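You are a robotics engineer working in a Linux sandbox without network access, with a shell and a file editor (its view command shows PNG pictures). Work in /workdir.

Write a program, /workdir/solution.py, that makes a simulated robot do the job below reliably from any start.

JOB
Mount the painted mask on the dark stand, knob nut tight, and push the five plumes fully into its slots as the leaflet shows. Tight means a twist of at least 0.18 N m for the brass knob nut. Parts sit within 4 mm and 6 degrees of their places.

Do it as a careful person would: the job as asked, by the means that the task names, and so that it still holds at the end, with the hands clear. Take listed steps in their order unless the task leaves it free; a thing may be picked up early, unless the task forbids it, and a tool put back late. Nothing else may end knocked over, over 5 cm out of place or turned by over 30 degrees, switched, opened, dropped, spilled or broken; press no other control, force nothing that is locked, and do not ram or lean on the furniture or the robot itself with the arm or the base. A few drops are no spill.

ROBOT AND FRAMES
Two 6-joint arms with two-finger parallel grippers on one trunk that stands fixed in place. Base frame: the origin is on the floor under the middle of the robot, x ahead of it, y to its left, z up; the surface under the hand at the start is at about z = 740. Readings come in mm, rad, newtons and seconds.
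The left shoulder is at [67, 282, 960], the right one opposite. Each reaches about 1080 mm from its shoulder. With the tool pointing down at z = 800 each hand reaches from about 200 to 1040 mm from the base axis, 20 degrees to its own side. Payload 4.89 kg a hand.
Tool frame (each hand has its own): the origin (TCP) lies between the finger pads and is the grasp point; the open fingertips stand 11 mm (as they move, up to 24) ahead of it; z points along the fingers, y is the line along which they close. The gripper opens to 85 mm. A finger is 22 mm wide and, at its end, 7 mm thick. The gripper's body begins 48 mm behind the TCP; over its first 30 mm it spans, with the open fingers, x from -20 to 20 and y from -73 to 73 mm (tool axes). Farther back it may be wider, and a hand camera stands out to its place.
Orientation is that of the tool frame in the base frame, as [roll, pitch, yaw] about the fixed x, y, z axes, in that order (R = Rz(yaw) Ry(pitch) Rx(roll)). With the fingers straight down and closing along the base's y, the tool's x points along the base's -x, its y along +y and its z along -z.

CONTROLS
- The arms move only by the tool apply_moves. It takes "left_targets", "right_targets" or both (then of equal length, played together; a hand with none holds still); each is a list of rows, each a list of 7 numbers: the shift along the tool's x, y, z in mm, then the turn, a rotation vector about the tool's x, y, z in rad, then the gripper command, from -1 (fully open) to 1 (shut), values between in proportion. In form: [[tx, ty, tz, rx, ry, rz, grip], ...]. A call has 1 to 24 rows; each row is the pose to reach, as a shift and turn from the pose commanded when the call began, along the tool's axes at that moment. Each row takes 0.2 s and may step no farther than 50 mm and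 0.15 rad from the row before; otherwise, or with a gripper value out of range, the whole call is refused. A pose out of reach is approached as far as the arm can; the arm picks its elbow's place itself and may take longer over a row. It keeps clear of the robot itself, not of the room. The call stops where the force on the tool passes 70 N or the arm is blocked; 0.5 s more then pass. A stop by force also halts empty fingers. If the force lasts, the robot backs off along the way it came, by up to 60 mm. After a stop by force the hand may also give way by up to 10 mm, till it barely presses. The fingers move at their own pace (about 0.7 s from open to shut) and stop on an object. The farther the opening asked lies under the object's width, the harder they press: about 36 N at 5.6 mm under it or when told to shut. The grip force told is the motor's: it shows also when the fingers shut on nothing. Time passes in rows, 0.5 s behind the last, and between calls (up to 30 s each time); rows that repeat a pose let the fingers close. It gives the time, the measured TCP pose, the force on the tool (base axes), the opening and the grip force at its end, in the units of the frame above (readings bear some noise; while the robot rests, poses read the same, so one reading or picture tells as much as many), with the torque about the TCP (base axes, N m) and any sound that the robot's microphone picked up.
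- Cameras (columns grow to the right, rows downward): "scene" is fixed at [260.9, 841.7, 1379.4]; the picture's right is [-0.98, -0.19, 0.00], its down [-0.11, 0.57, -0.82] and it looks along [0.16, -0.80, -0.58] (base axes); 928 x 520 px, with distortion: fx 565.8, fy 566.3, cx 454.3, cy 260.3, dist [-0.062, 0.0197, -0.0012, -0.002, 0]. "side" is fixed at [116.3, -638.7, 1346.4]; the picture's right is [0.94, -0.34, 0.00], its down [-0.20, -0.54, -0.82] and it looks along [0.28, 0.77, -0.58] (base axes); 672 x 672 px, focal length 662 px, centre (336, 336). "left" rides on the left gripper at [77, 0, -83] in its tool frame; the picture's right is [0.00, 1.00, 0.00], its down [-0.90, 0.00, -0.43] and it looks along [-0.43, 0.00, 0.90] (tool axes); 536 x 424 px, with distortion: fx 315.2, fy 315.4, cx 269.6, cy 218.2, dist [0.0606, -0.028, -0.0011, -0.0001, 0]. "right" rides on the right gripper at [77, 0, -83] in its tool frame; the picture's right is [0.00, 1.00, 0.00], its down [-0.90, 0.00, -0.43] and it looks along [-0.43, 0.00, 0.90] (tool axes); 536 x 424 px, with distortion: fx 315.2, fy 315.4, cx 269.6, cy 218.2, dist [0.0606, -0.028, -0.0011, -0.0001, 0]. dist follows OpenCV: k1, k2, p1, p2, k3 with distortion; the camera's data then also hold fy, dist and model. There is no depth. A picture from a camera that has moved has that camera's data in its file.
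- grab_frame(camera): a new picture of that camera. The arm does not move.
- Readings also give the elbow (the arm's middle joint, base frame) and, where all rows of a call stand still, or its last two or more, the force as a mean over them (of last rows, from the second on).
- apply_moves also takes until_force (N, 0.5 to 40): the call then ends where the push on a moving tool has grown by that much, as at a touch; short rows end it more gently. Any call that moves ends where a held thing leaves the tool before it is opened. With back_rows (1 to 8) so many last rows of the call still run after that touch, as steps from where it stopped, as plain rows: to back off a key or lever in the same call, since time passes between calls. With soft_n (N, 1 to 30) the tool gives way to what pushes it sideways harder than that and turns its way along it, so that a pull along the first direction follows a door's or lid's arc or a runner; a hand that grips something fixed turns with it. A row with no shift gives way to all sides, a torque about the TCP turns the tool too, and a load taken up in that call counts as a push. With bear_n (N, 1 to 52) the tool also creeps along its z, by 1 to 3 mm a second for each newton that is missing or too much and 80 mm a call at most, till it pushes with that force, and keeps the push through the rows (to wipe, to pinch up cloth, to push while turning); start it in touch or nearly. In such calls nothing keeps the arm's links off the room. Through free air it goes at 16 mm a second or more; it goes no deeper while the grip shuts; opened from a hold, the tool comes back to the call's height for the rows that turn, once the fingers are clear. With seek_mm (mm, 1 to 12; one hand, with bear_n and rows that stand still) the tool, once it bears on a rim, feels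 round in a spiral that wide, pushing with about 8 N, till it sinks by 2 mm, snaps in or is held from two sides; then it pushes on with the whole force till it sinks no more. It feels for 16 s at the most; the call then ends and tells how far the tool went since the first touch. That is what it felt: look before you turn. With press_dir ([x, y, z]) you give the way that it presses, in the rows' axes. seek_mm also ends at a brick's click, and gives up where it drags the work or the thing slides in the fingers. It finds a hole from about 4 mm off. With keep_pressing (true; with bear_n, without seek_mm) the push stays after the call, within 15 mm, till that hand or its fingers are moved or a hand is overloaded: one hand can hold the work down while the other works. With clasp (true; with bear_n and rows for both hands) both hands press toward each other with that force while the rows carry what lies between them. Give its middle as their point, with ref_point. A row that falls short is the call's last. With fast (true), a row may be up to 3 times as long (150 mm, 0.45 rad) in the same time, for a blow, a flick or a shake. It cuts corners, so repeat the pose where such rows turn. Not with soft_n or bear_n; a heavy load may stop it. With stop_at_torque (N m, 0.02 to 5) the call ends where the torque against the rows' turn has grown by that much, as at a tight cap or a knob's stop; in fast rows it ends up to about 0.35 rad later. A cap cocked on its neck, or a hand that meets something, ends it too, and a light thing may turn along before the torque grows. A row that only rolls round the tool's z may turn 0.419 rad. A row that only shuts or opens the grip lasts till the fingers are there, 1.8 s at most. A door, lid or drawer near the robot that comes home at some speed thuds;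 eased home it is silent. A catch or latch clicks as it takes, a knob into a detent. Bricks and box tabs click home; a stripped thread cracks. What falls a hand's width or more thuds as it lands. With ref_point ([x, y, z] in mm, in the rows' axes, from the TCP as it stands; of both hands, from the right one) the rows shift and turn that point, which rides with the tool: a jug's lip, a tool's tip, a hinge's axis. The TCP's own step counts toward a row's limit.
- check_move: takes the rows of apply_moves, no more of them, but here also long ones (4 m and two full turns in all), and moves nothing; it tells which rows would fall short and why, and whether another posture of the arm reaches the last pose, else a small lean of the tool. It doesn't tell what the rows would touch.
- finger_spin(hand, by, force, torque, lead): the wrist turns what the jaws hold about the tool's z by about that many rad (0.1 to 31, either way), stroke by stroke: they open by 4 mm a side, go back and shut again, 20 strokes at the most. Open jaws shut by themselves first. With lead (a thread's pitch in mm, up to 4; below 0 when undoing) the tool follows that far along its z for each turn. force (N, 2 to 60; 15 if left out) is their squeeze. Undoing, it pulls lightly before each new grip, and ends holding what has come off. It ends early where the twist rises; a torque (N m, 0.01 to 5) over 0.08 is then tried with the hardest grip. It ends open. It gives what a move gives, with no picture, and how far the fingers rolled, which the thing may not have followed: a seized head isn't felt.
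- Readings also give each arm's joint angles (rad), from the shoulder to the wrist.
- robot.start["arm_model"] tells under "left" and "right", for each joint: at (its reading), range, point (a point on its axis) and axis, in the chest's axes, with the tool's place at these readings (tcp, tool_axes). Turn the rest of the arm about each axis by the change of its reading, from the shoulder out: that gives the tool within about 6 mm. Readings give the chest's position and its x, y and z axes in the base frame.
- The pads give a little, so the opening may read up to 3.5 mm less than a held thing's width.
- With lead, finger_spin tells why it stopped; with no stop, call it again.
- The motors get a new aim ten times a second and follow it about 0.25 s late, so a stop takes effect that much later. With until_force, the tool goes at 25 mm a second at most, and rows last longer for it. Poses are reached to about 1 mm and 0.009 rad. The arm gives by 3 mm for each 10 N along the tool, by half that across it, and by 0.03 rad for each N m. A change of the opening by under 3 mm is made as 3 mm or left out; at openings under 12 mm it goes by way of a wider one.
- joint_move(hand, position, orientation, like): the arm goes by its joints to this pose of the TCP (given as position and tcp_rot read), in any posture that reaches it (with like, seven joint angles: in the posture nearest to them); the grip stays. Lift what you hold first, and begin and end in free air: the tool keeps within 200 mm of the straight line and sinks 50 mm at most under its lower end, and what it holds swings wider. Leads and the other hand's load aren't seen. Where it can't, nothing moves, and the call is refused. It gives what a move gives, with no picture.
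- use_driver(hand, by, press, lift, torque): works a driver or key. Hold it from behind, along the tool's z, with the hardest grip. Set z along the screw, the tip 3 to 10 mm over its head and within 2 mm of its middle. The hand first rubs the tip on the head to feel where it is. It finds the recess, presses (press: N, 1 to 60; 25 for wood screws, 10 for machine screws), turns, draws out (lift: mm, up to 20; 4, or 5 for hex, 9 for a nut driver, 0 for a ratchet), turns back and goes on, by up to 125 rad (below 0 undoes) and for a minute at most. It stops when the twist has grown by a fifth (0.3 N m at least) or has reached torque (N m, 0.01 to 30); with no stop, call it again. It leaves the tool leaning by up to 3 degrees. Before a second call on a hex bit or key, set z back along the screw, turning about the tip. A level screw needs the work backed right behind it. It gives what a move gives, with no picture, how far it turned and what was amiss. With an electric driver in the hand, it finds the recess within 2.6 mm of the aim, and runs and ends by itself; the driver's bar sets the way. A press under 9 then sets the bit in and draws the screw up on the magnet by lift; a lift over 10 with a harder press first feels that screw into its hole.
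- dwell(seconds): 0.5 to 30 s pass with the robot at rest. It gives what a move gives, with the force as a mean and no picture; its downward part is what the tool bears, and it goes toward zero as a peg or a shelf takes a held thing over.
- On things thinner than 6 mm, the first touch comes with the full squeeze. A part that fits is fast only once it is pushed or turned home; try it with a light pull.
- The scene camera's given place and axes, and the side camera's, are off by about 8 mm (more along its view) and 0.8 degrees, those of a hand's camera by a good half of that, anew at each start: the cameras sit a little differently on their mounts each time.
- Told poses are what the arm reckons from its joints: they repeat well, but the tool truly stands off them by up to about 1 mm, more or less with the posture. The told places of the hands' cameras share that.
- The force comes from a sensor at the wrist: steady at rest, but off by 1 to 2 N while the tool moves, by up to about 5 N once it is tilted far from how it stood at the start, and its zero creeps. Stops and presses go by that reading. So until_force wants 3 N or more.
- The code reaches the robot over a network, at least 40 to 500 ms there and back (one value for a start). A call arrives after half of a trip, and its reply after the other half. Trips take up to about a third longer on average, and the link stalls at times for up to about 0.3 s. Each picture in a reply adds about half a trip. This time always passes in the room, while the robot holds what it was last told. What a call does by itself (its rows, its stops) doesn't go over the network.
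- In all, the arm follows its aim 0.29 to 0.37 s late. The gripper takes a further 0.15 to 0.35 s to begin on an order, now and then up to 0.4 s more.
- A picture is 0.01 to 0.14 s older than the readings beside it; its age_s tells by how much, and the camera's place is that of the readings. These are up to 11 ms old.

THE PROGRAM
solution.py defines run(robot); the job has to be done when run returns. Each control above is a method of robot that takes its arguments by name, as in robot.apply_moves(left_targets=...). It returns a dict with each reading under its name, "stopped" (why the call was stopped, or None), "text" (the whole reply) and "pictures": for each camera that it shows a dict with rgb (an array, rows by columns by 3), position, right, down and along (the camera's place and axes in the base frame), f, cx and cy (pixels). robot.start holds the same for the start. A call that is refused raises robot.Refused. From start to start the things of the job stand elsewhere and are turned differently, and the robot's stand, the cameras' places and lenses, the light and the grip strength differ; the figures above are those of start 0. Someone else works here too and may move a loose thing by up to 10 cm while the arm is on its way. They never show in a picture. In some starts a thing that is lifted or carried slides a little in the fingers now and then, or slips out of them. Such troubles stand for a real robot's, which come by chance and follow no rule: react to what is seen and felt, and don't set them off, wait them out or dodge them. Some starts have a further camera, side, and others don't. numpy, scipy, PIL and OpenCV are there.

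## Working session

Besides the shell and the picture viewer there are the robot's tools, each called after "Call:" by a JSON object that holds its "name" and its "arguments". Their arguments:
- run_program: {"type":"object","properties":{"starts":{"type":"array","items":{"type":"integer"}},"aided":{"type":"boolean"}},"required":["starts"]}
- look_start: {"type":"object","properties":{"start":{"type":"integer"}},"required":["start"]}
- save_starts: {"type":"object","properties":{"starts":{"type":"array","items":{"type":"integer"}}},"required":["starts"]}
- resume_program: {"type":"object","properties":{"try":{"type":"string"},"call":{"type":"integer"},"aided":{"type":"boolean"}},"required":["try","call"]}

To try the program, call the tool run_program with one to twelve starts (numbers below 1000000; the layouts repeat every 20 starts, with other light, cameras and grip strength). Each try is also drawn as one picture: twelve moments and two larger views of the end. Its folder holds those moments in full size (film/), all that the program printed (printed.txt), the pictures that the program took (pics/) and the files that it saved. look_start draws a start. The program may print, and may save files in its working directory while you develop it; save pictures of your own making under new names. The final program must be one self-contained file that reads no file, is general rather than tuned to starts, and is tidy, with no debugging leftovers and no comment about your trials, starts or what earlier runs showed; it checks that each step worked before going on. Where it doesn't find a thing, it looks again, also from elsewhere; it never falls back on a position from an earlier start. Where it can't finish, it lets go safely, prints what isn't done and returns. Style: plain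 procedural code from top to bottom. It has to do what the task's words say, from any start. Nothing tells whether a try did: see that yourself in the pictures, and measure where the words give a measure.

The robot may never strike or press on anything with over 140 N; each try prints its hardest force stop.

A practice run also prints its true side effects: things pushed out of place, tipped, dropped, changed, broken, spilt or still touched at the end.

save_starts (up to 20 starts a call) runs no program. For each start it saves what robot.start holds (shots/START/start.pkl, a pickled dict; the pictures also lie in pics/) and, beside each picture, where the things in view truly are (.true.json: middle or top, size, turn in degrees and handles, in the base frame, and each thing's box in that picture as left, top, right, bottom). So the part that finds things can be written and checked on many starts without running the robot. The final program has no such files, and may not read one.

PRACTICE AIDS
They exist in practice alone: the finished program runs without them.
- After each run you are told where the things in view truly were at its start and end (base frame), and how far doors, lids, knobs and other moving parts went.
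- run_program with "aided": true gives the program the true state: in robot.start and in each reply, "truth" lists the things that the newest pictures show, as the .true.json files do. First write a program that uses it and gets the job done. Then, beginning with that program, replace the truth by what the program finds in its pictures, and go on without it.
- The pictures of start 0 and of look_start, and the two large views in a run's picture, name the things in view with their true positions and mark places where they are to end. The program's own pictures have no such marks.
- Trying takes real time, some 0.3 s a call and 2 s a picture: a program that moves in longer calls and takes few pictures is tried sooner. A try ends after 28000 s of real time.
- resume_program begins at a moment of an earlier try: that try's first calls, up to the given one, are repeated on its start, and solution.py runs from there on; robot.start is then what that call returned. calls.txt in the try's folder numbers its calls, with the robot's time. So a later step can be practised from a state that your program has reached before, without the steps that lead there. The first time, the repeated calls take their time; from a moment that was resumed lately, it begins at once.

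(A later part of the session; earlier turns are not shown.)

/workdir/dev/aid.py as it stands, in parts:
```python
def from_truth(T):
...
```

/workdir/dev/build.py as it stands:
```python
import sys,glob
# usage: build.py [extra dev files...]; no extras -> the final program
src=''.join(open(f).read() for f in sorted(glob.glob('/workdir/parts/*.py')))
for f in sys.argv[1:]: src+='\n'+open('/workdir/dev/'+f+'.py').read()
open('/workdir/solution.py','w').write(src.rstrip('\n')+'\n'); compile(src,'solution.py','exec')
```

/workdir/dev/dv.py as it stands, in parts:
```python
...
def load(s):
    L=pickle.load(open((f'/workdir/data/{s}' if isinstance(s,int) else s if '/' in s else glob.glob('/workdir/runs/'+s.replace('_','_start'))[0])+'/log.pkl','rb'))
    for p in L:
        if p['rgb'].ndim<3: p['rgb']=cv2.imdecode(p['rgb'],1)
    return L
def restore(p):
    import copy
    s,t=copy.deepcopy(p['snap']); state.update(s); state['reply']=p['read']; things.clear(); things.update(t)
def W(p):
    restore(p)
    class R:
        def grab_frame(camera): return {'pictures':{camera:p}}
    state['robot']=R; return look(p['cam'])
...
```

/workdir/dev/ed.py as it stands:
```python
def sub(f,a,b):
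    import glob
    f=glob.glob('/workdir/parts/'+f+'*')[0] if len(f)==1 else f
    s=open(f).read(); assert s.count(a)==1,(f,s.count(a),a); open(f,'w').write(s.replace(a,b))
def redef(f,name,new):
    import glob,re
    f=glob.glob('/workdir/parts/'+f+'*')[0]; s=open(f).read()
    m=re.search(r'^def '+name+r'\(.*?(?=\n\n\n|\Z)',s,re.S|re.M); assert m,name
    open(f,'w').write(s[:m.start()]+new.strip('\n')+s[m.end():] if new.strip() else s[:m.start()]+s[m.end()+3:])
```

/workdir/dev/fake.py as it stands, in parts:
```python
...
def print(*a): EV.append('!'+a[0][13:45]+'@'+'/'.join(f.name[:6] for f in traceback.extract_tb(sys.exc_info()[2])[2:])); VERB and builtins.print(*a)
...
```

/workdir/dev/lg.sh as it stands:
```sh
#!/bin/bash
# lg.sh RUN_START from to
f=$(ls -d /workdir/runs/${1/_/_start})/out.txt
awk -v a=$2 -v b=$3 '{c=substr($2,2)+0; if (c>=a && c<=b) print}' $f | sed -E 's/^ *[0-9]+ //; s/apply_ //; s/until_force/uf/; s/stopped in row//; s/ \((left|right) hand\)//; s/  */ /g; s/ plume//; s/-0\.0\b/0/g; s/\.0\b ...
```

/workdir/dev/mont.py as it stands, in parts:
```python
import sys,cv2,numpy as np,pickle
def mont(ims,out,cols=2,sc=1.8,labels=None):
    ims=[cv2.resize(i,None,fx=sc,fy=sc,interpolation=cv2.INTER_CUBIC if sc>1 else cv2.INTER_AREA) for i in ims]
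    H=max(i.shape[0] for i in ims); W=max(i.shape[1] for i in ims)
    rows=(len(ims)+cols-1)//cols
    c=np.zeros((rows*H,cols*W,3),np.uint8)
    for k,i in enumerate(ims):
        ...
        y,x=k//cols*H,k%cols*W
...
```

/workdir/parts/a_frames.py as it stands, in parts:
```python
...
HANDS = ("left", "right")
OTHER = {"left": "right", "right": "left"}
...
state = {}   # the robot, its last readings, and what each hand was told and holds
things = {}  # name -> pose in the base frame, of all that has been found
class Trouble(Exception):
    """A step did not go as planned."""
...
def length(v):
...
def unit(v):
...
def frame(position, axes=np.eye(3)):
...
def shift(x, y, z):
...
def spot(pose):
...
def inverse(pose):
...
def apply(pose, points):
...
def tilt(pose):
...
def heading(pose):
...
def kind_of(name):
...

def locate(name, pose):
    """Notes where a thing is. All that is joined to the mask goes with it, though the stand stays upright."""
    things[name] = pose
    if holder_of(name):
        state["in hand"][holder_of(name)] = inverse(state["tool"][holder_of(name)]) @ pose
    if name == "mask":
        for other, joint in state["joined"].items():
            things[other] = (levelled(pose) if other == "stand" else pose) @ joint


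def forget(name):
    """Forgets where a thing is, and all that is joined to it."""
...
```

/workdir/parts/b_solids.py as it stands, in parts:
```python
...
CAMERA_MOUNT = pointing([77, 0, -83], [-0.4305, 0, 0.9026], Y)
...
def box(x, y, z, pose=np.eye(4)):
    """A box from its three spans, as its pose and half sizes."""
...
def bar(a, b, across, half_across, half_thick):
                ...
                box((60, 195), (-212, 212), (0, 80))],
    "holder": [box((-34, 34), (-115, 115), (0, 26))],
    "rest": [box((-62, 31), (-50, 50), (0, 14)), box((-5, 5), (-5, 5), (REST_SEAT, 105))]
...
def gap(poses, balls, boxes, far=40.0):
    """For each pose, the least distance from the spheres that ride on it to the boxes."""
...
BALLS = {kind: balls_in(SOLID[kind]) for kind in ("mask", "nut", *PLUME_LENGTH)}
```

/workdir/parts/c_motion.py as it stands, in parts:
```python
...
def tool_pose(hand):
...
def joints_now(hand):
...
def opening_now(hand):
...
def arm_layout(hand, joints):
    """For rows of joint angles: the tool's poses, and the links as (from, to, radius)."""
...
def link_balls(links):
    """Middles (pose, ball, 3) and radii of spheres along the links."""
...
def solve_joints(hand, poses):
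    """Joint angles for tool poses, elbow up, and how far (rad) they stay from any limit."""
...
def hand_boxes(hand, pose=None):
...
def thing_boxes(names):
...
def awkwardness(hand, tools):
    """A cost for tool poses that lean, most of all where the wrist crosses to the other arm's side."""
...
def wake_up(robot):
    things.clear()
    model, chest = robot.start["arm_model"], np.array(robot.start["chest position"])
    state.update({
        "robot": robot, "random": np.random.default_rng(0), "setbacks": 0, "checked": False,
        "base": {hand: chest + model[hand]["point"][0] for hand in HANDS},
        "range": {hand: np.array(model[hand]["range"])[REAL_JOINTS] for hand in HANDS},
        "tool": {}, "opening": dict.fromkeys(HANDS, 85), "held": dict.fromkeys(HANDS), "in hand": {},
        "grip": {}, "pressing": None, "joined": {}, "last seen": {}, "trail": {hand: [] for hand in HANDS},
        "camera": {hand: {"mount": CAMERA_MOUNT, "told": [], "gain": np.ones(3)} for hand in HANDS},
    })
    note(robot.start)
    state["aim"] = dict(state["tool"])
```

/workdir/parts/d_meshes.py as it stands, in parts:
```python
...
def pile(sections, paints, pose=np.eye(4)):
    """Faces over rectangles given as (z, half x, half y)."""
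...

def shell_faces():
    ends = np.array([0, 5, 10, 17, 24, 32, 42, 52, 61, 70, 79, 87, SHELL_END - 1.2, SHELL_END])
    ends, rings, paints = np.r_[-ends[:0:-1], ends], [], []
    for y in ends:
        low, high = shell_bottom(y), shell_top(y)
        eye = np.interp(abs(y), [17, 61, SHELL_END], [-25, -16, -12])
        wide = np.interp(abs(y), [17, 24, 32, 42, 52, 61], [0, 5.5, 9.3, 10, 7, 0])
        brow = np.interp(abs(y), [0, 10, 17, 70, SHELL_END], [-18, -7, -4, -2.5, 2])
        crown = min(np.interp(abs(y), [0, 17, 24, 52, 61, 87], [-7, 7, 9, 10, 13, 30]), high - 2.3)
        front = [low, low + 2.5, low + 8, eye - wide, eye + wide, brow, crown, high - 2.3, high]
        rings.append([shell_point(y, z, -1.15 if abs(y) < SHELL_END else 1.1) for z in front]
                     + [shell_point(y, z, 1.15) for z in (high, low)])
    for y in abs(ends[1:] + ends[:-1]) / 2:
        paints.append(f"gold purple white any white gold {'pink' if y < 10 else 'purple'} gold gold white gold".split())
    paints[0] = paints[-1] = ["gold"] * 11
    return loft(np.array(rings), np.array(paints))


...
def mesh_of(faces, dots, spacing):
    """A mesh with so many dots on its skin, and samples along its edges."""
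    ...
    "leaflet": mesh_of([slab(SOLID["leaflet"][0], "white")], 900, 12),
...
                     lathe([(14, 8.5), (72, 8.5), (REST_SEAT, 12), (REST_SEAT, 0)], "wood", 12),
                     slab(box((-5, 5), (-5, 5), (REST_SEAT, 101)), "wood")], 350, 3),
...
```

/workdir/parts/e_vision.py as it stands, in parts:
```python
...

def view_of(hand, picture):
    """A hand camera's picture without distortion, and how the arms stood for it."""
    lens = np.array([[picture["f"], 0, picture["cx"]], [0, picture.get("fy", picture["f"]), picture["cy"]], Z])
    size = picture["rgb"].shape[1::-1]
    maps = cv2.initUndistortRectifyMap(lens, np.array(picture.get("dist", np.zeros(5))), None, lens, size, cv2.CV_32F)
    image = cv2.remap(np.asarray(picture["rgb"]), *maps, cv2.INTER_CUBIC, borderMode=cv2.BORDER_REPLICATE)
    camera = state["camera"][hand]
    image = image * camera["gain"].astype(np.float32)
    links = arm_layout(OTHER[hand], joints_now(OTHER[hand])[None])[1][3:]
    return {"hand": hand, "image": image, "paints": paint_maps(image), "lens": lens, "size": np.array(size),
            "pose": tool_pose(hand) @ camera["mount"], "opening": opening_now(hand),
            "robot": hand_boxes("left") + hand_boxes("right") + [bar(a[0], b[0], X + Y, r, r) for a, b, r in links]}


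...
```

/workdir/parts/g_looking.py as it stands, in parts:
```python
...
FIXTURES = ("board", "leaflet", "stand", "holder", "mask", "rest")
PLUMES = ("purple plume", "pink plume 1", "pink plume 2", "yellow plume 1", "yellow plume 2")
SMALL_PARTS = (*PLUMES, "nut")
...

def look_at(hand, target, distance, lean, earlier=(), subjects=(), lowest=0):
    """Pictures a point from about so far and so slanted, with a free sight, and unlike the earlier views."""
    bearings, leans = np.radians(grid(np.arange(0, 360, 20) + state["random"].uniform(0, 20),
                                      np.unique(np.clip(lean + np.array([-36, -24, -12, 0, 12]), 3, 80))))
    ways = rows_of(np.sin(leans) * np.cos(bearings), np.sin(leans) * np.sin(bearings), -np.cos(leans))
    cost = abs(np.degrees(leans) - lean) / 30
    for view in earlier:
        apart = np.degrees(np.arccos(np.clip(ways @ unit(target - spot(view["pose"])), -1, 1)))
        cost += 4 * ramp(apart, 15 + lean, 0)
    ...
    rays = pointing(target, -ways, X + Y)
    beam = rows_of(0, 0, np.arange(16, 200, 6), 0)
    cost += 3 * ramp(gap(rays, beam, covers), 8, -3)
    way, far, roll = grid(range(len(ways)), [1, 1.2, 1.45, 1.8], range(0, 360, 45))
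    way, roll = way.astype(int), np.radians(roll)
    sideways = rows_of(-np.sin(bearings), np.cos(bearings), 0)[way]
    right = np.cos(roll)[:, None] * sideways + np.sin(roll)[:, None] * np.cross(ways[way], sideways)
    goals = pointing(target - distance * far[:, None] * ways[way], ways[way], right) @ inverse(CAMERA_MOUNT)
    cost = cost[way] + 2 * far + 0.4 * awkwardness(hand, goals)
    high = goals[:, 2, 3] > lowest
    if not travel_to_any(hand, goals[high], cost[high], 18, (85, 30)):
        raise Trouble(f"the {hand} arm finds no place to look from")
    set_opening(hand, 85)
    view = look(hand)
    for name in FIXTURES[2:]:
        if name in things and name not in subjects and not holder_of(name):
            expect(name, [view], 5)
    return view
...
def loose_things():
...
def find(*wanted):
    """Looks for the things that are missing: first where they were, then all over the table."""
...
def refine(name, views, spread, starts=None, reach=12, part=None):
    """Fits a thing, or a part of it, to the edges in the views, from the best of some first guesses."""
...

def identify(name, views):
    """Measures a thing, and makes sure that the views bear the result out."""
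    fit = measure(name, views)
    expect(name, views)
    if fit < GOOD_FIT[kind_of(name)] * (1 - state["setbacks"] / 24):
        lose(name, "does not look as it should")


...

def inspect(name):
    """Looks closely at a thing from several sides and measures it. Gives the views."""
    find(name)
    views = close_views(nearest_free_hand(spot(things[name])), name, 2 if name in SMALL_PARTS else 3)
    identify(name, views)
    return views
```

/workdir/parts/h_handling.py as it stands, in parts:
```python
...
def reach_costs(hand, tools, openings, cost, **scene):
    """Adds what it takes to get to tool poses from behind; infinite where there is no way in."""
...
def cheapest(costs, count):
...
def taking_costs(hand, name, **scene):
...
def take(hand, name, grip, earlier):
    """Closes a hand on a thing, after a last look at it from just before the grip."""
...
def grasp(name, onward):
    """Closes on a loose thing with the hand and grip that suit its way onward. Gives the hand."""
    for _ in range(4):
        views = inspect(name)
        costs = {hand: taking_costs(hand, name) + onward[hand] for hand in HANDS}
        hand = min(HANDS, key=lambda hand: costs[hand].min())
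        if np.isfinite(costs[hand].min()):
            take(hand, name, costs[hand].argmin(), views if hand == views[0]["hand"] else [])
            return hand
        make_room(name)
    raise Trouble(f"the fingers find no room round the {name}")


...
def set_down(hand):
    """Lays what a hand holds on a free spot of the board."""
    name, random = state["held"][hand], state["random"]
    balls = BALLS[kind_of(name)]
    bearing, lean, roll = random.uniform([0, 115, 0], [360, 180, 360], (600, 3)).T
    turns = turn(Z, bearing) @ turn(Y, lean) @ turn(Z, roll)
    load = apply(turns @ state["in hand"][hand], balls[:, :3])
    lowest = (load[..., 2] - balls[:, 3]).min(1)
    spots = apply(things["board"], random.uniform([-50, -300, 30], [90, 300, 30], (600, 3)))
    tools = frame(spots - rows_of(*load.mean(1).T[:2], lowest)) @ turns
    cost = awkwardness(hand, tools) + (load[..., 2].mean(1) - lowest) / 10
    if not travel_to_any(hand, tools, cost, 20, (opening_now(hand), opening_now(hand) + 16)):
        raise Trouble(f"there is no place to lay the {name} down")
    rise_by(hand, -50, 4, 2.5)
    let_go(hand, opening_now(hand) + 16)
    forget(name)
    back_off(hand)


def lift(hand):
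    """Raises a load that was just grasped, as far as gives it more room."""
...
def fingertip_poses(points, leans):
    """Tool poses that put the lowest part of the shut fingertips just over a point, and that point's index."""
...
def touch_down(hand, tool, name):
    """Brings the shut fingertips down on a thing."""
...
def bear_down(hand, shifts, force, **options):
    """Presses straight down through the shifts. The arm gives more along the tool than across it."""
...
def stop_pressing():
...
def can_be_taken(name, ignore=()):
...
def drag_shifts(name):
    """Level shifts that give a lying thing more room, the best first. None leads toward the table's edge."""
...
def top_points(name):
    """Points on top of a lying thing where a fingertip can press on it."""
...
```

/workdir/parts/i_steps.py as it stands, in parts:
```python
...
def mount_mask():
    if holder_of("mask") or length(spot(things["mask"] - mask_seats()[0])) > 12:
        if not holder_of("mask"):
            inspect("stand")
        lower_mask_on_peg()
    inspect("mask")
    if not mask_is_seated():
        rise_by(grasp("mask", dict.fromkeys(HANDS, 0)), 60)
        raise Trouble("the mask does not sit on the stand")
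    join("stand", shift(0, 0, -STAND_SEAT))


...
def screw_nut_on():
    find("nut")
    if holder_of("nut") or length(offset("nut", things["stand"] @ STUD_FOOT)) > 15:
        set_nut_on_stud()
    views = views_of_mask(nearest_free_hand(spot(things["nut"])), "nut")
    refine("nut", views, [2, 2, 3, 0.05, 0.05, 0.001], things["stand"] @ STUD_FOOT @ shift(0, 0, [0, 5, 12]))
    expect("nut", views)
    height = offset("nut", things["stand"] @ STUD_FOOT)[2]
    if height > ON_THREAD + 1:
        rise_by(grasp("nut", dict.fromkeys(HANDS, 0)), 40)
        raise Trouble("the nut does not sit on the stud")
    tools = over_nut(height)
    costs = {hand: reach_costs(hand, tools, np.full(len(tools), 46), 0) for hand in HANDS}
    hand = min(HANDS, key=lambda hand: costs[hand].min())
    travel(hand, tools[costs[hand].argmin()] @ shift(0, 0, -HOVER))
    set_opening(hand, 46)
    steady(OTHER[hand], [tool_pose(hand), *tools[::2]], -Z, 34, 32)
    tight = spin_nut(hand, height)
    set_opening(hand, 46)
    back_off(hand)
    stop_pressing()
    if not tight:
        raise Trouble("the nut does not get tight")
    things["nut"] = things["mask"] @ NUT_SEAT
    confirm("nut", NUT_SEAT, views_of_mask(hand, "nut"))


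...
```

View /workdir/dev/v.png

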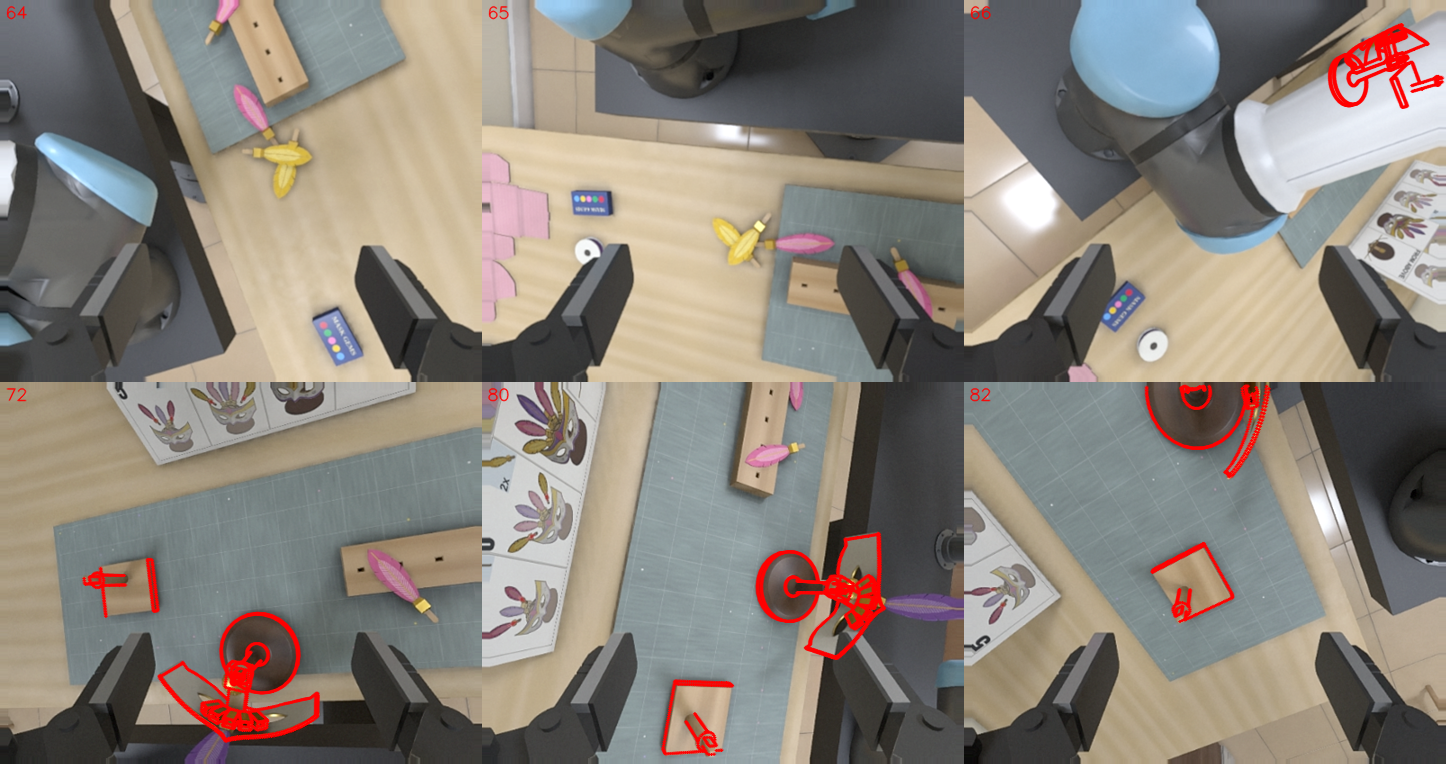

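```bash
cd /workdir && bash dev/lg.sh 023_112 85 96 | grep -v offset; bash dev/lg.sh 023_112 236 300 | grep -v offset; grep -h "finger" runs/023_start112/out.txt | tail -n +1 | grep spin\\\|stroke | cut -c1-420 | tail -2; cat dev/aid.py | head -30
```

```text
c88 measure nut l29l30 (350.3 353.6 748.9 h0 t1.6) [-0.5 -1.1 0.6 r -12.4 12.5 145.4] f0.45 p1.00
c93 took left nut grip 56 cost 0 w 28.1 29.8 F [-0.4 -0.9 0.6] tool (350.4 353.9 776.3 h179.9 t178.8) [-0.4 -0.1 0 r 0.2 -0.4 -0.1] f0.45
c95 * left [350.2 353.7 939.6] F [-0.4 -0.5 0.6] w 0 5: the held thing left the tool ['heard: thud']
c95 lose nut slipped out of the fingers (349.9 353.3 912.3 h-0.1 t1) pic 31
c95 !!! Trouble: the nut slipped out of the fingers.
c96 ===== screw_nut_on ()
c239 measure pink 2 r57r58 (469.8 -296.8 746.7 h2.6 t93.3) [-0.5 -0.4 1.5 r 1.6 0.6 -9.5] f0.46 p1.00
c248 took left pink 2 grip 494 cost 0 w 12.8 29.3 F [-0.4 0 0.8] tool (470.6 -304 766.3 h92.6 t176.8) [0.3 -0.3 0.2 r -0.2 0 0.2] f0.52
c251 * left [474.8 -184.4 945.3] F [0.7 -0.6 1.4] w 0 5: the held thing left the tool ['heard: thud']
c251 lose pink 2 slipped out of the fingers (473.9 -184.1 924.2 h15.2 t74.9) pic 59
c251 !!! Trouble: the pink 2 slipped out of the fingers.
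c253 ===== push_plume_in (22 'pink')
c259 search pink 2 (468.7 -244.4 751 h9 t94.4) q0.90 a6641
c264 measure pink 2 r63r64 (469 -246.7 750.2 h9 t94.7) [-0.2 -0.6 2.4 r 0.3 -0.8 -10.4] f0.47 p1.00
c270 took left pink 2 grip 518 cost 1.1 w 12.8 29.8 F [0.1 0.4 1.1] tool (466.7 -255.2 771.5 h98.8 t168.1) [0.7 -0.1 0.3 r -0.2 -0.2 10.3] f0.50
c271 * left uf=12 [466.5 -255 814.4] F [0.2 0.6 -0.1] w 0 3: the held thing left the tool 
c271 lose pink 2 slipped out of the fingers (469.5 -246.7 792.9 h8 t94.5) pic 65
c271 !!! Trouble: the pink 2 slipped out of the fingers.
c276 ===== push_plume_in (22 'pink')
c294 search board (500.6 163.6 749 h0.6 t0) q0.72 a896879
c294 search pink 2 (473.5 -245.5 750.7 h-169.3 t95.2) q0.54 a11250
c299 measure pink 2 r74r75 (473.2 -245.7 750 h-170.7 t94.8) [0.2 0.7 0.2 r 0.3 0.4 11.8] f0.45 p1.00
 484 c153      * finger left by=30 force=15 torque=0.3 lead=1 [536.7, 170.0, 911.2] F [0.1, -0.5, 0.7] w 41.9  ['fingers rolled: 7.453', 'strokes: 9']
 575 c155      * finger left by=30 force=15 torque=0.265 lead=1 [535.9, 168.8, 909.6] F [-0.6, 0.4, 0.7] w 41.9 the twist at the wrist rose to the torque asked for ['fingers rolled: 0.0', 'strokes: 2']
def from_truth(T):
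    out={}; cnt={}
    for t in T:
        c=np.array(t['centre']); n=t['name']; R=turn(Z,t['yaw']+90); f=t['foot_top_z'][0]
        if 'board' in n: out['board']=shift(c[0],c[1],749)@R
        elif 'leaflet' in n and 'plume' in n: out['leaflet']=shift(c[0],c[1],740)@R@shift(-96.5,0,0)
        elif 'holder' in n: out['holder']=shift(c[0],c[1],f)@R
        elif 'rest' in n: out['rest']=shift(c[0],c[1],f)@R@shift(16,0,0)
        elif 'dark' in n: out['stand']=shift(c[0],c[1],f)@R
        elif 'nut' in n: out['nut']=frame(c)@R@shift(0,0,-9.5)
        elif 'festival' in n: out['mask']=frame(c)@R@turn(Y,-float(t['tilt']))@shift(31.9,0,11.2)
        elif n.endswith('plume'):
            k=n.split()[0]; cnt[k]=cnt.get(k,0)+1
            out[f'{k} plume {cnt[k]}']=frame(c)@turn(Z,t['yaw'])@turn(X,float(t['tilt']))@shift(0,0,-(PLUME_LENGTH[k]-20)/2)
    return out
```

```bash
cd /workdir && export OMP_NUM_THREADS=1 OPENBLAS_NUM_THREADS=1 && cat > /tmp/e1.py <<'EOF'
exec(open('dev/ed.py').read())
sub('e','''    links = arm_layout(OTHER[hand], joints_now(OTHER[hand])[None])[1][3:]
''','')
sub('e','''            "pose": tool_pose(hand) @ camera["mount"], "opening": opening_now(hand),
            "robot": hand_boxes("left") + hand_boxes("right") + [bar(a[0], b[0], X + Y, r, r) for a, b, r in links]}''',
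'''            "pose": tool_pose(hand) @ camera["mount"], "opening": opening_now(hand), "robot": robot_boxes(hand)}''')
sub('e','''def view_of(hand, picture):''','''def robot_boxes(hand):
    """The parts of the robot that may show in this hand's camera."""
    links = {one: arm_layout(one, joints_now(one)[None])[1] for one in HANDS}
    boxes = hand_boxes("left") + hand_boxes("right")
    for a, b, radius in links[hand][:4] + links[OTHER[hand]]:
        ends = np.linspace(a[0], b[0], int(length(b - a)[0] / 110) + 2)
        boxes += [bar(*pair, X + Y, radius, radius) for pair in zip(ends, ends[1:])]
    return boxes


def view_of(hand, picture):''')
sub('g','''    cost = cost[way] + 2 * far + 0.4 * awkwardness(hand, goals)
''','''    cost = cost[way] + 2 * far + 0.4 * awkwardness(hand, goals) + 5 * sees_own_arm(hand, goals, distance * far)
''')
sub('g','''def look_at(hand,''','''def sees_own_arm(hand, tools, distances):
    """For tool poses: whether the upper arm blocks the camera's sight within so many mm."""
    middles, radii = link_balls(arm_layout(hand, solve_joints(hand, tools)[0])[1][:3])
    local = apply(inverse(tools @ CAMERA_MOUNT), middles)
    return ((local[..., 2] > 0) & (local[..., 2] < distances[:, None]) & (length(local[..., :2]) < radii + 30)).any(1)


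def look_at(hand,''')
sub('d','''    "holder": mesh_of([pile([(0, 49, 130), (0, 34, 115), (26, 34, 115), (26, 34, 0)], "mat wood wood")], 350, 4),
    "rest": mesh_of([pile([(0, 60, 64), (0, 46, 50), (14, 46, 50), (14, 46, 0)], "mat wood wood", shift(-15.5, 0, 0)),
''','''    "holder": mesh_of([block(34, 115, 26)], 350, 4),
    "rest": mesh_of([block(46, 50, 14, shift(-15.5, 0, 0)),
''')
sub('d','''def shell_faces():''','''def block(a, b, height, pose=np.eye(4)):
    """A wooden block of these half sizes that stands on the mat."""
    sections = [(0, a + 15, b + 15), (0, a, b), (height, a, b), (height, a - 1, b - 1), (height, a - 1, 0)]
    return pile(sections, "mat wood wood wood", pose)


def shell_faces():''')
EOF
python3 /tmp/e1.py && cat > dev/t41.py <<'EOF'
from dv import *
import json
for run in sys.argv[1:]:
    s=int(run.split('_')[1]); L=load(run); T={}
    for f in glob.glob(f'/workdir/shots/{s%20}/pics/*.true.json')+glob.glob(f'/workdir/shots/{s%20}/*.true.json'):
        j=json.load(open(f)); T.update(from_truth(j if isinstance(j,list) else j['things']))
    k=next(i for i,p in enumerate(L) if 'holder' in p['snap'][1])
    vs=[W(p) for p in L[k-8:k]]; restore(L[k]); out=run
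    e=lambda n:'%.1f %.1f %.1f'%(*(spot(things[n])-spot(T[n]))[:2],(heading(things[n])-heading(T[n])+90)%180-90) if n in T else '?'
    for n in ('board','holder','rest'):
        out+=' | %s '%n[0]+e(n); t=time.time()
        f=refine(n,vs,[6,6,.01,1e-4,1e-4,.015] if n=='board' else [3,3,.01,1e-4,1e-4,.03]); out+=' > '+e(n)+' f%.2f'%f
    print(out)
EOF
python3 dev/t41.py 023_111 023_112 023_113 023_114 023_115 023_116 023_118 023_119 016_65 016_72 016_74 016_75 016_76 016_77 016_78
```

```text
023_111 | b -0.6 1.7 -0.3 > -0.5 0.2 -0.2 f0.45 | h 1.7 1.1 -0.0 > -0.4 2.3 -0.3 f0.40 | r -1.3 1.0 1.0 > -1.0 0.2 0.0 f0.40
023_112 | b 0.3 -8.1 -0.5 > -0.0 0.2 -0.5 f0.45 | h 0.8 -1.3 -0.5 > 0.4 2.7 -0.4 f0.40 | r -0.0 -0.6 -1.2 > -0.7 0.2 -0.3 f0.44
023_113 | b -0.7 -2.9 -0.0 > -0.2 0.4 0.4 f0.44 | h -0.3 3.8 0.1 > -0.7 3.6 0.4 f0.37 | r -1.0 -0.9 1.5 > -1.1 0.1 0.4 f0.38
023_114 | b -2.4 -14.9 -0.6 > -0.9 0.6 -0.4 f0.45 | h 0.4 -2.2 0.2 > -0.4 3.1 -0.3 f0.38 | r 0.4 1.2 -0.3 > -0.4 0.6 -0.5 f0.40
023_115 | b -0.3 -5.4 -0.1 > -0.1 -0.6 -0.0 f0.47 | h 1.1 2.0 0.4 > 0.2 2.2 -0.0 f0.43 | r -0.2 -1.3 -0.1 > -0.4 -0.6 -0.1 f0.46
023_116 | b 0.7 6.2 -0.4 > -0.4 0.1 -0.1 f0.43 | h 1.7 -0.0 0.3 > 0.1 3.8 0.0 f0.38 | r 0.7 -1.5 -1.3 > -0.8 -0.8 -0.3 f0.41
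023_118 | b 1.0 1.0 -0.1 > 0.1 0.1 0.2 f0.44 | h -2.2 5.3 2.6 > -0.4 3.0 0.2 f0.43 | r 1.2 -0.4 0.1 > -0.0 -0.1 0.0 f0.39
023_119 | b -0.5 -12.1 0.1 > -0.6 0.7 -0.0 f0.44 | h 1.5 -0.5 0.6 > 0.1 2.8 0.1 f0.42 | r -1.2 -0.7 0.9 > -1.0 0.0 0.1 f0.38
016_65 | b -2.2 -1.9 -0.3 > -1.3 0.4 -0.1 f0.46 | h 0.4 1.5 -0.2 > -1.0 3.5 -0.1 f0.47 | r -1.2 0.7 1.1 > -2.0 0.5 -0.2 f0.39
016_72 | b -0.4 -0.4 -0.8 > -0.6 0.4 -0.5 f0.46 | h -0.1 1.3 -0.2 > -0.0 3.0 -0.4 f0.39 | r -0.3 -0.8 0.8 > -0.8 -0.2 -0.5 f0.39
016_74 | b -1.4 -17.8 -0.5 > -0.8 0.2 -0.3 f0.50 | h 1.5 -2.5 -0.6 > 0.3 2.5 -0.2 f0.46 | r -0.0 1.9 -0.2 > -0.8 0.1 -0.2 f0.42
016_75 | b -1.5 -7.5 0.0 > -0.9 -0.0 0.1 f0.48 | h 0.7 2.7 0.4 > -0.2 3.3 -0.1 f0.43 | r -0.4 0.3 -0.1 > -1.7 -0.3 -0.1 f0.43
016_76 | b -0.2 -5.1 -0.4 > -0.7 0.0 -0.2 f0.48 | h 0.7 -0.6 0.4 > -0.6 3.5 -0.1 f0.41 | r -0.1 0.3 -0.0 > -0.6 0.6 -0.1 f0.45
016_77 | b 1.4 -0.9 -0.5 > 0.2 1.2 -0.2 f0.40 | h -0.4 4.7 -1.0 > -0.0 4.1 -0.3 f0.39 | r 0.4 0.8 -1.8 > -0.1 0.8 -0.4 f0.40
016_78 | b -2.3 -8.2 0.0 > -0.6 -0.8 0.2 f0.45 | h -2.1 1.6 0.6 > -0.9 2.2 0.3 f0.45 | r 0.6 -0.4 -3.3 > -0.9 -1.0 0.0 f0.45
```

```bash
cd /workdir && python3 - <<'EOF'
import json,glob
for s in (0,6,15,18):
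    for f in glob.glob(f'shots/{s}/pics/*scene.true.json'):
        j=json.load(open(f)); j=j if isinstance(j,list) else j['things']
        for t in j:
            if 'holder' in t['name'] or 'rest' in t['name']: print(s,{k:v for k,v in t.items() if k not in('box',)})
EOF
```

```text
0 {'name': 'plume holder', 'centre': [395.0, -95.0, 762.0], 'size': [236.0, 70.0, 26.0], 'yaw': -90.0, 'tilt': 0, 'foot_top_z': [749.0, 775.0]}
0 {'name': 'pale mask rest', 'centre': [417.0, 395.0, 801.0], 'size': [100.0, 92.0, 105.0], 'yaw': -90.0, 'tilt': 0, 'foot_top_z': [749.0, 854.0]}
6 {'name': 'pale mask rest', 'centre': [468.0, 356.0, 801.0], 'size': [100.0, 92.0, 105.0], 'yaw': -90.0, 'tilt': 0, 'foot_top_z': [749.0, 854.0]}
6 {'name': 'plume holder', 'centre': [447.0, -134.0, 762.0], 'size': [236.0, 70.0, 26.0], 'yaw': -90.0, 'tilt': 0, 'foot_top_z': [749.0, 775.0]}
15 {'name': 'plume holder', 'centre': [395.0, -115.0, 762.0], 'size': [236.0, 70.0, 26.0], 'yaw': -90.0, 'tilt': 0, 'foot_top_z': [749.0, 775.0]}
15 {'name': 'pale mask rest', 'centre': [419.0, 375.0, 801.0], 'size': [100.0, 92.0, 105.0], 'yaw': -90.0, 'tilt': 0, 'foot_top_z': [749.0, 854.0]}
18 {'name': 'pale mask rest', 'centre': [414.0, 430.0, 801.0], 'size': [100.0, 92.0, 105.0], 'yaw': -91.0, 'tilt': 0, 'foot_top_z': [749.0, 854.0]}
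18 {'name': 'plume holder', 'centre': [384.0, -60.0, 762.0], 'size': [236.0, 70.0, 26.0], 'yaw': -91.0, 'tilt': 0, 'foot_top_z': [749.0, 775.0]}
```

```bash
cd /workdir && export OMP_NUM_THREADS=1 OPENBLAS_NUM_THREADS=1 && cat > /tmp/e2.py <<'EOF'
exec(open('dev/ed.py').read())
sub('d','block(34, 115, 26)','block(35, 118, 26)')
sub('b','box((-34, 34), (-115, 115), (0, 26))','box((-35, 35), (-118, 118), (0, 26))')
sub('g','''                    locate(name, pose)


def refine(''','''                    locate(name, pose)
                    if name in BLOCKS:
                        refine(name, views, [5, 5, 0.01, 0.0001, 0.0001, 0.025])


def refine(''')
sub('g','''PLUMES = (''','''BLOCKS = ("board", "holder", "rest")
PLUMES = (''')
sub('g','''    identify(name, views)
    return views
''','''    identify(name, views)
    for other in BLOCKS[1:]:
        if name in SMALL_PARTS and is_near(name, other):
            refine(other, views, [1.2, 1.2, 0.01, 0.0001, 0.0001, 0.006], reach=7)
    return views
''')
sub('g','''def inspect(name):
    """Looks closely at a thing from several sides and measures it. Gives the views."""''','''def is_near(name, other):
    return gap(things[name][None], BALLS[kind_of(name)], thing_boxes([other]))[0] < 25


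def inspect(name):
    """Looks closely at a thing from several sides and measures it and the blocks beside it. Gives the views."""''')
sub('c','"setbacks": 0, "checked": False,','"setbacks": 0, "misses": 0, "checked": False,')
redef('h','grasp','''
def grasp(name, onward=dict.fromkeys(HANDS, 0)):
    """Closes on a loose thing with the hand and grip that suit its way onward. Gives the hand."""
    for _ in range(4):
        views = inspect(name)
        costs = {hand: taking_costs(hand, name) + onward[hand] for hand in HANDS}
        hand = min(HANDS, key=lambda hand: costs[hand].min())
        if np.isfinite(costs[hand].min()) and (state["misses"] < 2 or name not in SMALL_PARTS):
            state["misses"] += 1
            take(hand, name, costs[hand].argmin(), views if hand == views[0]["hand"] else [])
            state["misses"] = 0
            return hand
        state["misses"] = 0
        make_room(name)
    raise Trouble(f"the fingers find no room round the {name}")
''')
sub('i','grasp("mask", dict.fromkeys(HANDS, 0))','grasp("mask")')
sub('i','grasp("nut", dict.fromkeys(HANDS, 0))','grasp("nut")')
redef('h','make_room','''
def drag_aside(dragged, name):
    """Drags a thing so that the named one can be taken. Tells whether there was a way to."""
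    start, (tools, index) = things[dragged], fingertip_poses(top_points(dragged), [0, 20, 40])
    cost = index / 4 - tilt(tools) / 60
    costs = {hand: reach_costs(hand, tools, 0 * index, cost, ignore=[dragged]) for hand in HANDS}
    hand = min(HANDS, key=lambda hand: costs[hand].min())
    tools = tools[cheapest(costs[hand], 40)]
    for step in drag_shifts(dragged)[:12] if len(tools) else []:
        things[dragged], firsts = frame(step) @ start, frame(-2 * unit(step)) @ tools
        free = np.isfinite(sum(reach_costs(hand, ends, np.zeros(len(tools)), 0, ignore=[dragged])
                               for ends in (firsts, frame(step) @ firsts)))
        helps = free.any() and can_be_taken(name)
        things[dragged] = start
        if helps:
            touch_down(hand, firsts[free.argmax()], dragged)
            bear_down(hand, frame(np.clip(np.arange(-4, 17) / 15, 0, 1)[:, None] * step), 7)
            stop_pressing()
            things[dragged] = frame(step) @ start
            forget(dragged)
            return True
    return False


def lay_aside(name):
    """Carries a thing to a free spot. Tells whether it could be taken."""
    if not can_be_taken(name):
        return False
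    hand = grasp(name)
    lift(hand)
    set_down(hand)
    return True


def make_room(name):
    """Moves a plume that is in the fingers' way to a freer place, or else the thing itself."""
    near = [other for other in loose_things() if other in PLUMES and other != name and is_near(name, other)]
    for other in near:
        if can_be_taken(name, [other]):
            inspect(other)
            if lay_aside(other) or drag_aside(other, name):
                return find(other)
    if not drag_aside(name, name):
        raise Trouble(f"the fingers find no room round the {name}")
''')
sub('h','''    cost = awkwardness(hand, tools) + (load[..., 2].mean(1) - lowest) / 10
''','''    cost = awkwardness(hand, tools) + (load[..., 2].mean(1) - lowest) / 10
    others = thing_boxes(other for other in things if other not in (name, "board"))
    cost -= gap(shift(0, 0, -30) @ tools @ state["in hand"][hand], balls, others, 70.0) / 15
''')
EOF
python3 /tmp/e2.py; sed -i 's/\[6,6,.01,1e-4,1e-4,.015\] if n==.board. else \[3,3,.01,1e-4,1e-4,.03\]/[5,5,.01,1e-4,1e-4,.025]/' dev/t41.py; python3 dev/t41.py 023_111 023_112 023_114 023_115 023_116 023_118 016_74 016_77 016_78 | sed -E 's/\| (.) [^>]*>/|\1/g'; sed -n '/^def set_down/,/^def lift/p' parts/h_handling.py; grep -n "set_down" runs/0*/out.txt | head
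```

```text
023_111 |b -0.5 0.2 -0.2 f0.46 |h -0.7 -0.7 -0.2 f0.51 |r -1.0 0.2 0.1 f0.40
023_112 |b -0.0 0.2 -0.5 f0.45 |h 0.3 -0.4 -0.4 f0.50 |r -0.7 0.2 -0.3 f0.44
023_114 |b -0.9 0.6 -0.4 f0.45 |h -0.5 -0.1 -0.4 f0.47 |r -0.4 0.6 -0.5 f0.40
023_115 |b -0.1 -0.6 -0.0 f0.47 |h -0.0 -0.7 -0.1 f0.53 |r -0.4 -0.6 -0.1 f0.46
023_116 |b -0.4 0.1 -0.1 f0.43 |h 0.1 0.7 -0.1 f0.53 |r -0.8 -0.8 -0.3 f0.41
023_118 |b 0.1 0.1 0.2 f0.44 |h -0.6 0.1 0.2 f0.56 |r -0.0 -0.1 0.0 f0.39
016_74 |b -0.8 0.2 -0.3 f0.50 |h 0.0 -0.4 -0.3 f0.58 |r -0.8 0.1 -0.2 f0.42
016_77 |b 0.2 1.2 -0.2 f0.40 |h -0.0 1.0 -0.2 f0.50 |r -0.1 0.8 -0.4 f0.40
016_78 |b -0.6 -0.8 0.2 f0.46 |h -1.1 -0.7 0.2 f0.58 |r -0.9 -1.0 -0.0 f0.45
def set_down(hand):
    """Lays what a hand holds on a free spot of the board."""
    name, random = state["held"][hand], state["random"]
    balls = BALLS[kind_of(name)]
    bearing, lean, roll = random.uniform([0, 115, 0], [360, 180, 360], (600, 3)).T
    turns = turn(Z, bearing) @ turn(Y, lean) @ turn(Z, roll)
    load = apply(turns @ state["in hand"][hand], balls[:, :3])
    lowest = (load[..., 2] - balls[:, 3]).min(1)
    spots = apply(things["board"], random.uniform([-50, -300, 30], [90, 300, 30], (600, 3)))
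    tools = frame(spots - rows_of(*load.mean(1).T[:2], lowest)) @ turns
    cost = awkwardness(hand, tools) + (load[..., 2].mean(1) - lowest) / 10
    others = thing_boxes(other for other in things if other not in (name, "board"))
    cost -= gap(shift(0, 0, -30) @ tools @ state["in hand"][hand], balls, others, 70.0) / 15
    if not travel_to_any(hand, tools, cost, 20, (opening_now(hand), opening_now(hand) + 16)):
        raise Trouble(f"there is no place to lay the {name} down")
    rise_by(hand, -50, 4, 2.5)
    let_go(hand, opening_now(hand) + 16)
    forget(name)
    back_off(hand)


def lift(hand):
runs/012_start21/out.txt:166:1422 c509 ===== set_down ('left',)
runs/013_start52/out.txt:52: 256 c125 ===== set_down ('left',)
runs/013_start52/out.txt:79: 451 c191 ===== set_down ('left',)
runs/016_start77/out.txt:39: 275 c132 ===== set_down ('left',)
```

```bash
cd /workdir && python3 dev/res.py 023_115 206 2
```

```text
(no output)
```

Call:
{"name": "resume_program", "arguments": {"try": "023_start115", "call": 206}}

```text
start 115: the program ran to its end; ended at 946 s after 163 calls; force stops 0; side effects: none; picture: runs/024_start115/film.png
truly, at the start (base frame, mm): dark mask stand middle [286.0, 146.0, 821.0], turned 75.0 degrees; painted festival mask middle [403.0, 375.0, 818.0], turned -90.0 degrees; yellow plume middle [356.0, -322.0, 745.0], turned -37.0 degrees; pink plume middle [368.0, -66.0, 776.0], turned 123.0 degrees; purple plume middle [295.0, -212.0, 753.0], turned 2.0 degrees; pink plume middle [336.0, -220.0, 753.0], turned -168.0 degrees; yellow plume middle [355.0, -257.0, 765.0], turned -52.0 degrees; brass knob nut middle [439.0, 163.0, 758.0], turned -97.0 degrees; plume leaflet middle [731.0, 84.0, 873.0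], turned -89.0 degrees; purple ribbon reel middle [415.0, -600.0, 748.0], turned -90.0 degrees; plume project board middle [405.0, 140.0, 744.0], turned -90.0 degrees; plume holder middle [395.0, -115.0, 762.0], turned -90.0 degrees
truly, at the end (base frame, mm): dark mask stand middle [287.0, 148.0, 821.0], turned 75.0 degrees; painted festival mask middle [256.0, 156.0, 850.0], turned -105.0 degrees; yellow plume middle [356.0, -322.0, 745.0], turned -37.0 degrees; pink plume middle [251.0, 195.0, 931.0], turned 76.0 degrees; purple plume middle [242.0, 160.0, 944.0], turned 74.0 degrees; pink plume middle [233.0, 125.0, 931.0], turned -105.0 degrees; yellow plume middle [479.0, 117.0, 754.0], turned 71.0 degrees; brass knob nut middle [287.0, 148.0, 890.0], turned -107.0 degrees; purple ribbon reel middle [415.0, -600.0, 748.0], turned -90.0 degrees; blue gem packet middle [320.0, -595.0, 748.0], turned -84.0 degrees; pale mask rest middle [420.0, 377.0, 801.0], turned -90.0 degrees
```

```bash
cd /workdir && bash dev/lg.sh 024_115 206 260 | grep -v offset; python3 dev/res.py 023_118 197 2
```

```text
c206 ===== push_plume_in (22 'pink')
c212 measure pink 2 r0r1 (345.2 -262.5 756.7 h11.5 t93.8) [0.6 -0.9 2.1 r -1.9 -0.4 2.4] f0.54 p1.00
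c212 make_room pink 2
c216 measure yellow 2 r2r3 (324.2 -275.6 757.4 h126.6 t77.1) [4.2 -1.4 -1 r -0.6 -4 3.2] f0.49 p1.00
c220 measure yellow 2 r4r5 (324.3 -275.8 756.6 h-53.3 t77) [-0.4 -0.6 -0.2 r 0.5 0 179] f0.45 p1.00
c230 took left yellow 2 grip 476 cost 4.3 w 6.8 23.9 F [-0.3 0.3 0.1] tool (306.5 -294.4 771.5 h32.1 t156.6) [-0.7 -0.8 0.2 r 0.6 -0.1 0.3] f0.49
c235 * left uf=4 [533.8 97.8 777] F [0.3 -0.6 -0.2] w 6.8 15: touch 
c245 search yellow 2 (514.5 104.8 760.6 h-109.2 t98.6) q0.97 a5815
c250 measure pink 2 r10r11 (345.3 -262.4 755.7 h11.6 t93) [0.1 1 0.1 r 0.8 -0.1 -0.3] f0.55 p1.00
c260 took left pink 2 grip 34 cost 0 w 12.9 24 F [-0.1 -0.4 0.3] tool (343.1 -255.4 776.1 h101.1 t177.3) [-0.4 -0.5 0.4 r 0.6 0.5 0] f0.61
```

Call:
{"name": "resume_program", "arguments": {"try": "023_start118", "call": 197}}

```text
start 118: the program ran to its end; ended at 1017 s after 190 calls; force stops 0; side effects: none; picture: runs/025_start118/film.png
truly, at the start (base frame, mm): dark mask stand middle [300.0, 182.0, 821.0], turned -35.0 degrees; painted festival mask middle [399.0, 430.0, 818.0], turned -91.0 degrees; yellow plume middle [403.0, 290.0, 754.0], turned 0.0 degrees; pink plume middle [436.0, 66.0, 753.0], turned -178.0 degrees; purple plume middle [500.0, -144.0, 753.0], turned 97.0 degrees; pink plume middle [348.0, 113.0, 753.0], turned -35.0 degrees; yellow plume middle [256.0, 25.0, 753.0], turned -65.0 degrees; brass knob nut middle [248.0, 365.0, 758.0], turned -17.0 degrees; pale mask rest middle [414.0, 430.0, 801.0], turned -91.0 degrees; plume leaflet middle [711.0, 119.0, 873.0], turned -96.0 degrees; plume holder middle [384.0, -60.0, 762.0], turned -91.0 degrees; plume project board middle [397.0, 195.0, 744.0], turned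 -91.0 degrees
truly, at the end (base frame, mm): dark mask stand middle [297.0, 187.0, 821.0], turned -32.0 degrees; painted festival mask middle [270.0, 204.0, 850.0], turned -122.0 degrees; yellow plume middle [404.0, 289.0, 754.0], turned 0.0 degrees; pink plume middle [238.0, 181.0, 931.0], turned -122.0 degrees; purple plume middle [258.0, 212.0, 944.0], turned -123.0 degrees; pink plume middle [277.0, 242.0, 931.0], turned -122.0 degrees; yellow plume middle [258.0, 25.0, 753.0], turned -65.0 degrees; brass knob nut middle [297.0, 187.0, 890.0], turned 42.0 degrees; purple ribbon reel middle [415.0, -550.0, 748.0], turned -90.0 degrees; pale mask rest middle [416.0, 430.0, 801.0], turned -91.0 degrees; blue gem packet middle [320.0, -545.0, 748.0], turned -84.0 degrees
c312 pink plume 1 slipped out of the fingers.
```

```bash
cd /workdir && bash dev/lg.sh 025_118 197 315 | grep -v offset | cut -c1-150; python3 dev/build.py hook
```

```text
c197 ===== push_plume_in (22 'pink')
c204 measure pink 2 l0l1 (438.8 22.2 755.3 h1.5 t93) [2.9 3.6 0 r 2 -0.3 -2.6] f0.55 p0.95
c204 make_room pink 2
c210 * left uf=4 [436.9 29.3 785.2] F [0.2 -1 0.4] w 0 9: touch 
c210 touched left pink 2 (436.9 29.3 785.2 h179.9 t179.8) dz -2.2
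c211 * left bear_n=7 [461 28.4 785] F [-3.3 -0.3 7.1] w 0 
c221 search pink 2 (464.7 20.5 755.7 h-177.1 t93.5) q0.93 a6625
c226 measure pink 2 l6l7 (464 22.4 756.8 h1.6 t93.2) [0.6 1.2 1.8 r 1.9 -0.4 -178.7] f0.53 p1.00
c232 took left pink 2 grip 34 cost 0 w 12.9 27 F [0.2 -0.6 0.5] tool (463.9 29.1 776.9 h92 t176.8) [-0.3 -0.2 -0.3 r 0.2 -0.4 0.5] f0.52
c242 load pink 2 l9r10 [0 0.4 0 r -1 0 -0.8] f0.53 p0.99
c246 took right pink 2 grip 0 cost 0 w 1.9 20.1 F [1 0.1 -1] tool (420.5 -118.3 913.5 h12.7 t120.4) [0.4 0.1 -0.5 r -1 0 -0.8] f0.53
c261 measure mask l12l13 (297.4 186.1 862 h-31.6 t0.3) [0.7 0.2 0.8 r -0.2 0.1 0.2] f0.40 p0.94
c261 load pink 2 l12l13 [-0.4 -1.2 0.5 r 0.1 0.2 0.6] f0.50 p1.00
c268 * left uf=4 [327.4 131.2 790.4] F [1 -1.5 0.9] w 0 13: touch 
c268 touched left stand (327.4 131.2 790.4 h120.2 t140.2) dz -6.1
c269 * left bear_n=20 keep_pressing=True [327.9 130.9 789.8] F [-0.2 -4.8 25.3] w 0 
c270 * right uf=8 [231.1 170.5 962.1] F [0.6 -0.8 1] w 1.9 2: touch 
c271 * right bear_n=18 [230.9 170.6 962] F [-3.2 -7.4 15.7] w 1.9 
c284 measure mask r15r16 (296.2 187.4 861.7 h-32.1 t0.3) [-1.7 0.5 -0.2 r 0.4 0.1 -0.5] f0.35 p0.86
c284 confirm pink 2 r15r16 f0.47
c284 ===== push_plume_in (-22 'pink')
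c290 measure pink 1 l17l18 (325 77 756.6 h145 t93.3) [-1.9 0.6 1.5 r 1.9 0.2 4.2] f0.54 p1.00
c298 took right pink 1 grip 526 cost 1.1 w 13.3 26.3 F [-0.2 0.7 1.4] tool (325.5 86 778.5 h-124.8 t169.9) [1 0.1 0.6 r -0.6 0.1 -11] f0.55
c306 load pink 1 l20r21 [0.1 -0.3 -0.9 r -0.1 0.1 1.5] f0.48 p1.00
c310 took left pink 1 grip 0 cost 0 w 1.9 20.3 F [-1.2 -0.5 -0.2] tool (468.8 5.3 950 h18.8 t128.9) [0.8 -0.5 -1.3 r 0.1 -0.1 1.1] f0.48
c312 * left [445.4 43.4 995.5] F [-0.6 -0.7 0] w 0 6: the held thing left the tool ['heard: thud']
c312 lose pink 1 slipped out of the fingers (459.5 -9.6 941 h-135.1 t45.2) pic 21
c312 !!! Trouble: the pink 1 slipped out of the fingers.
```

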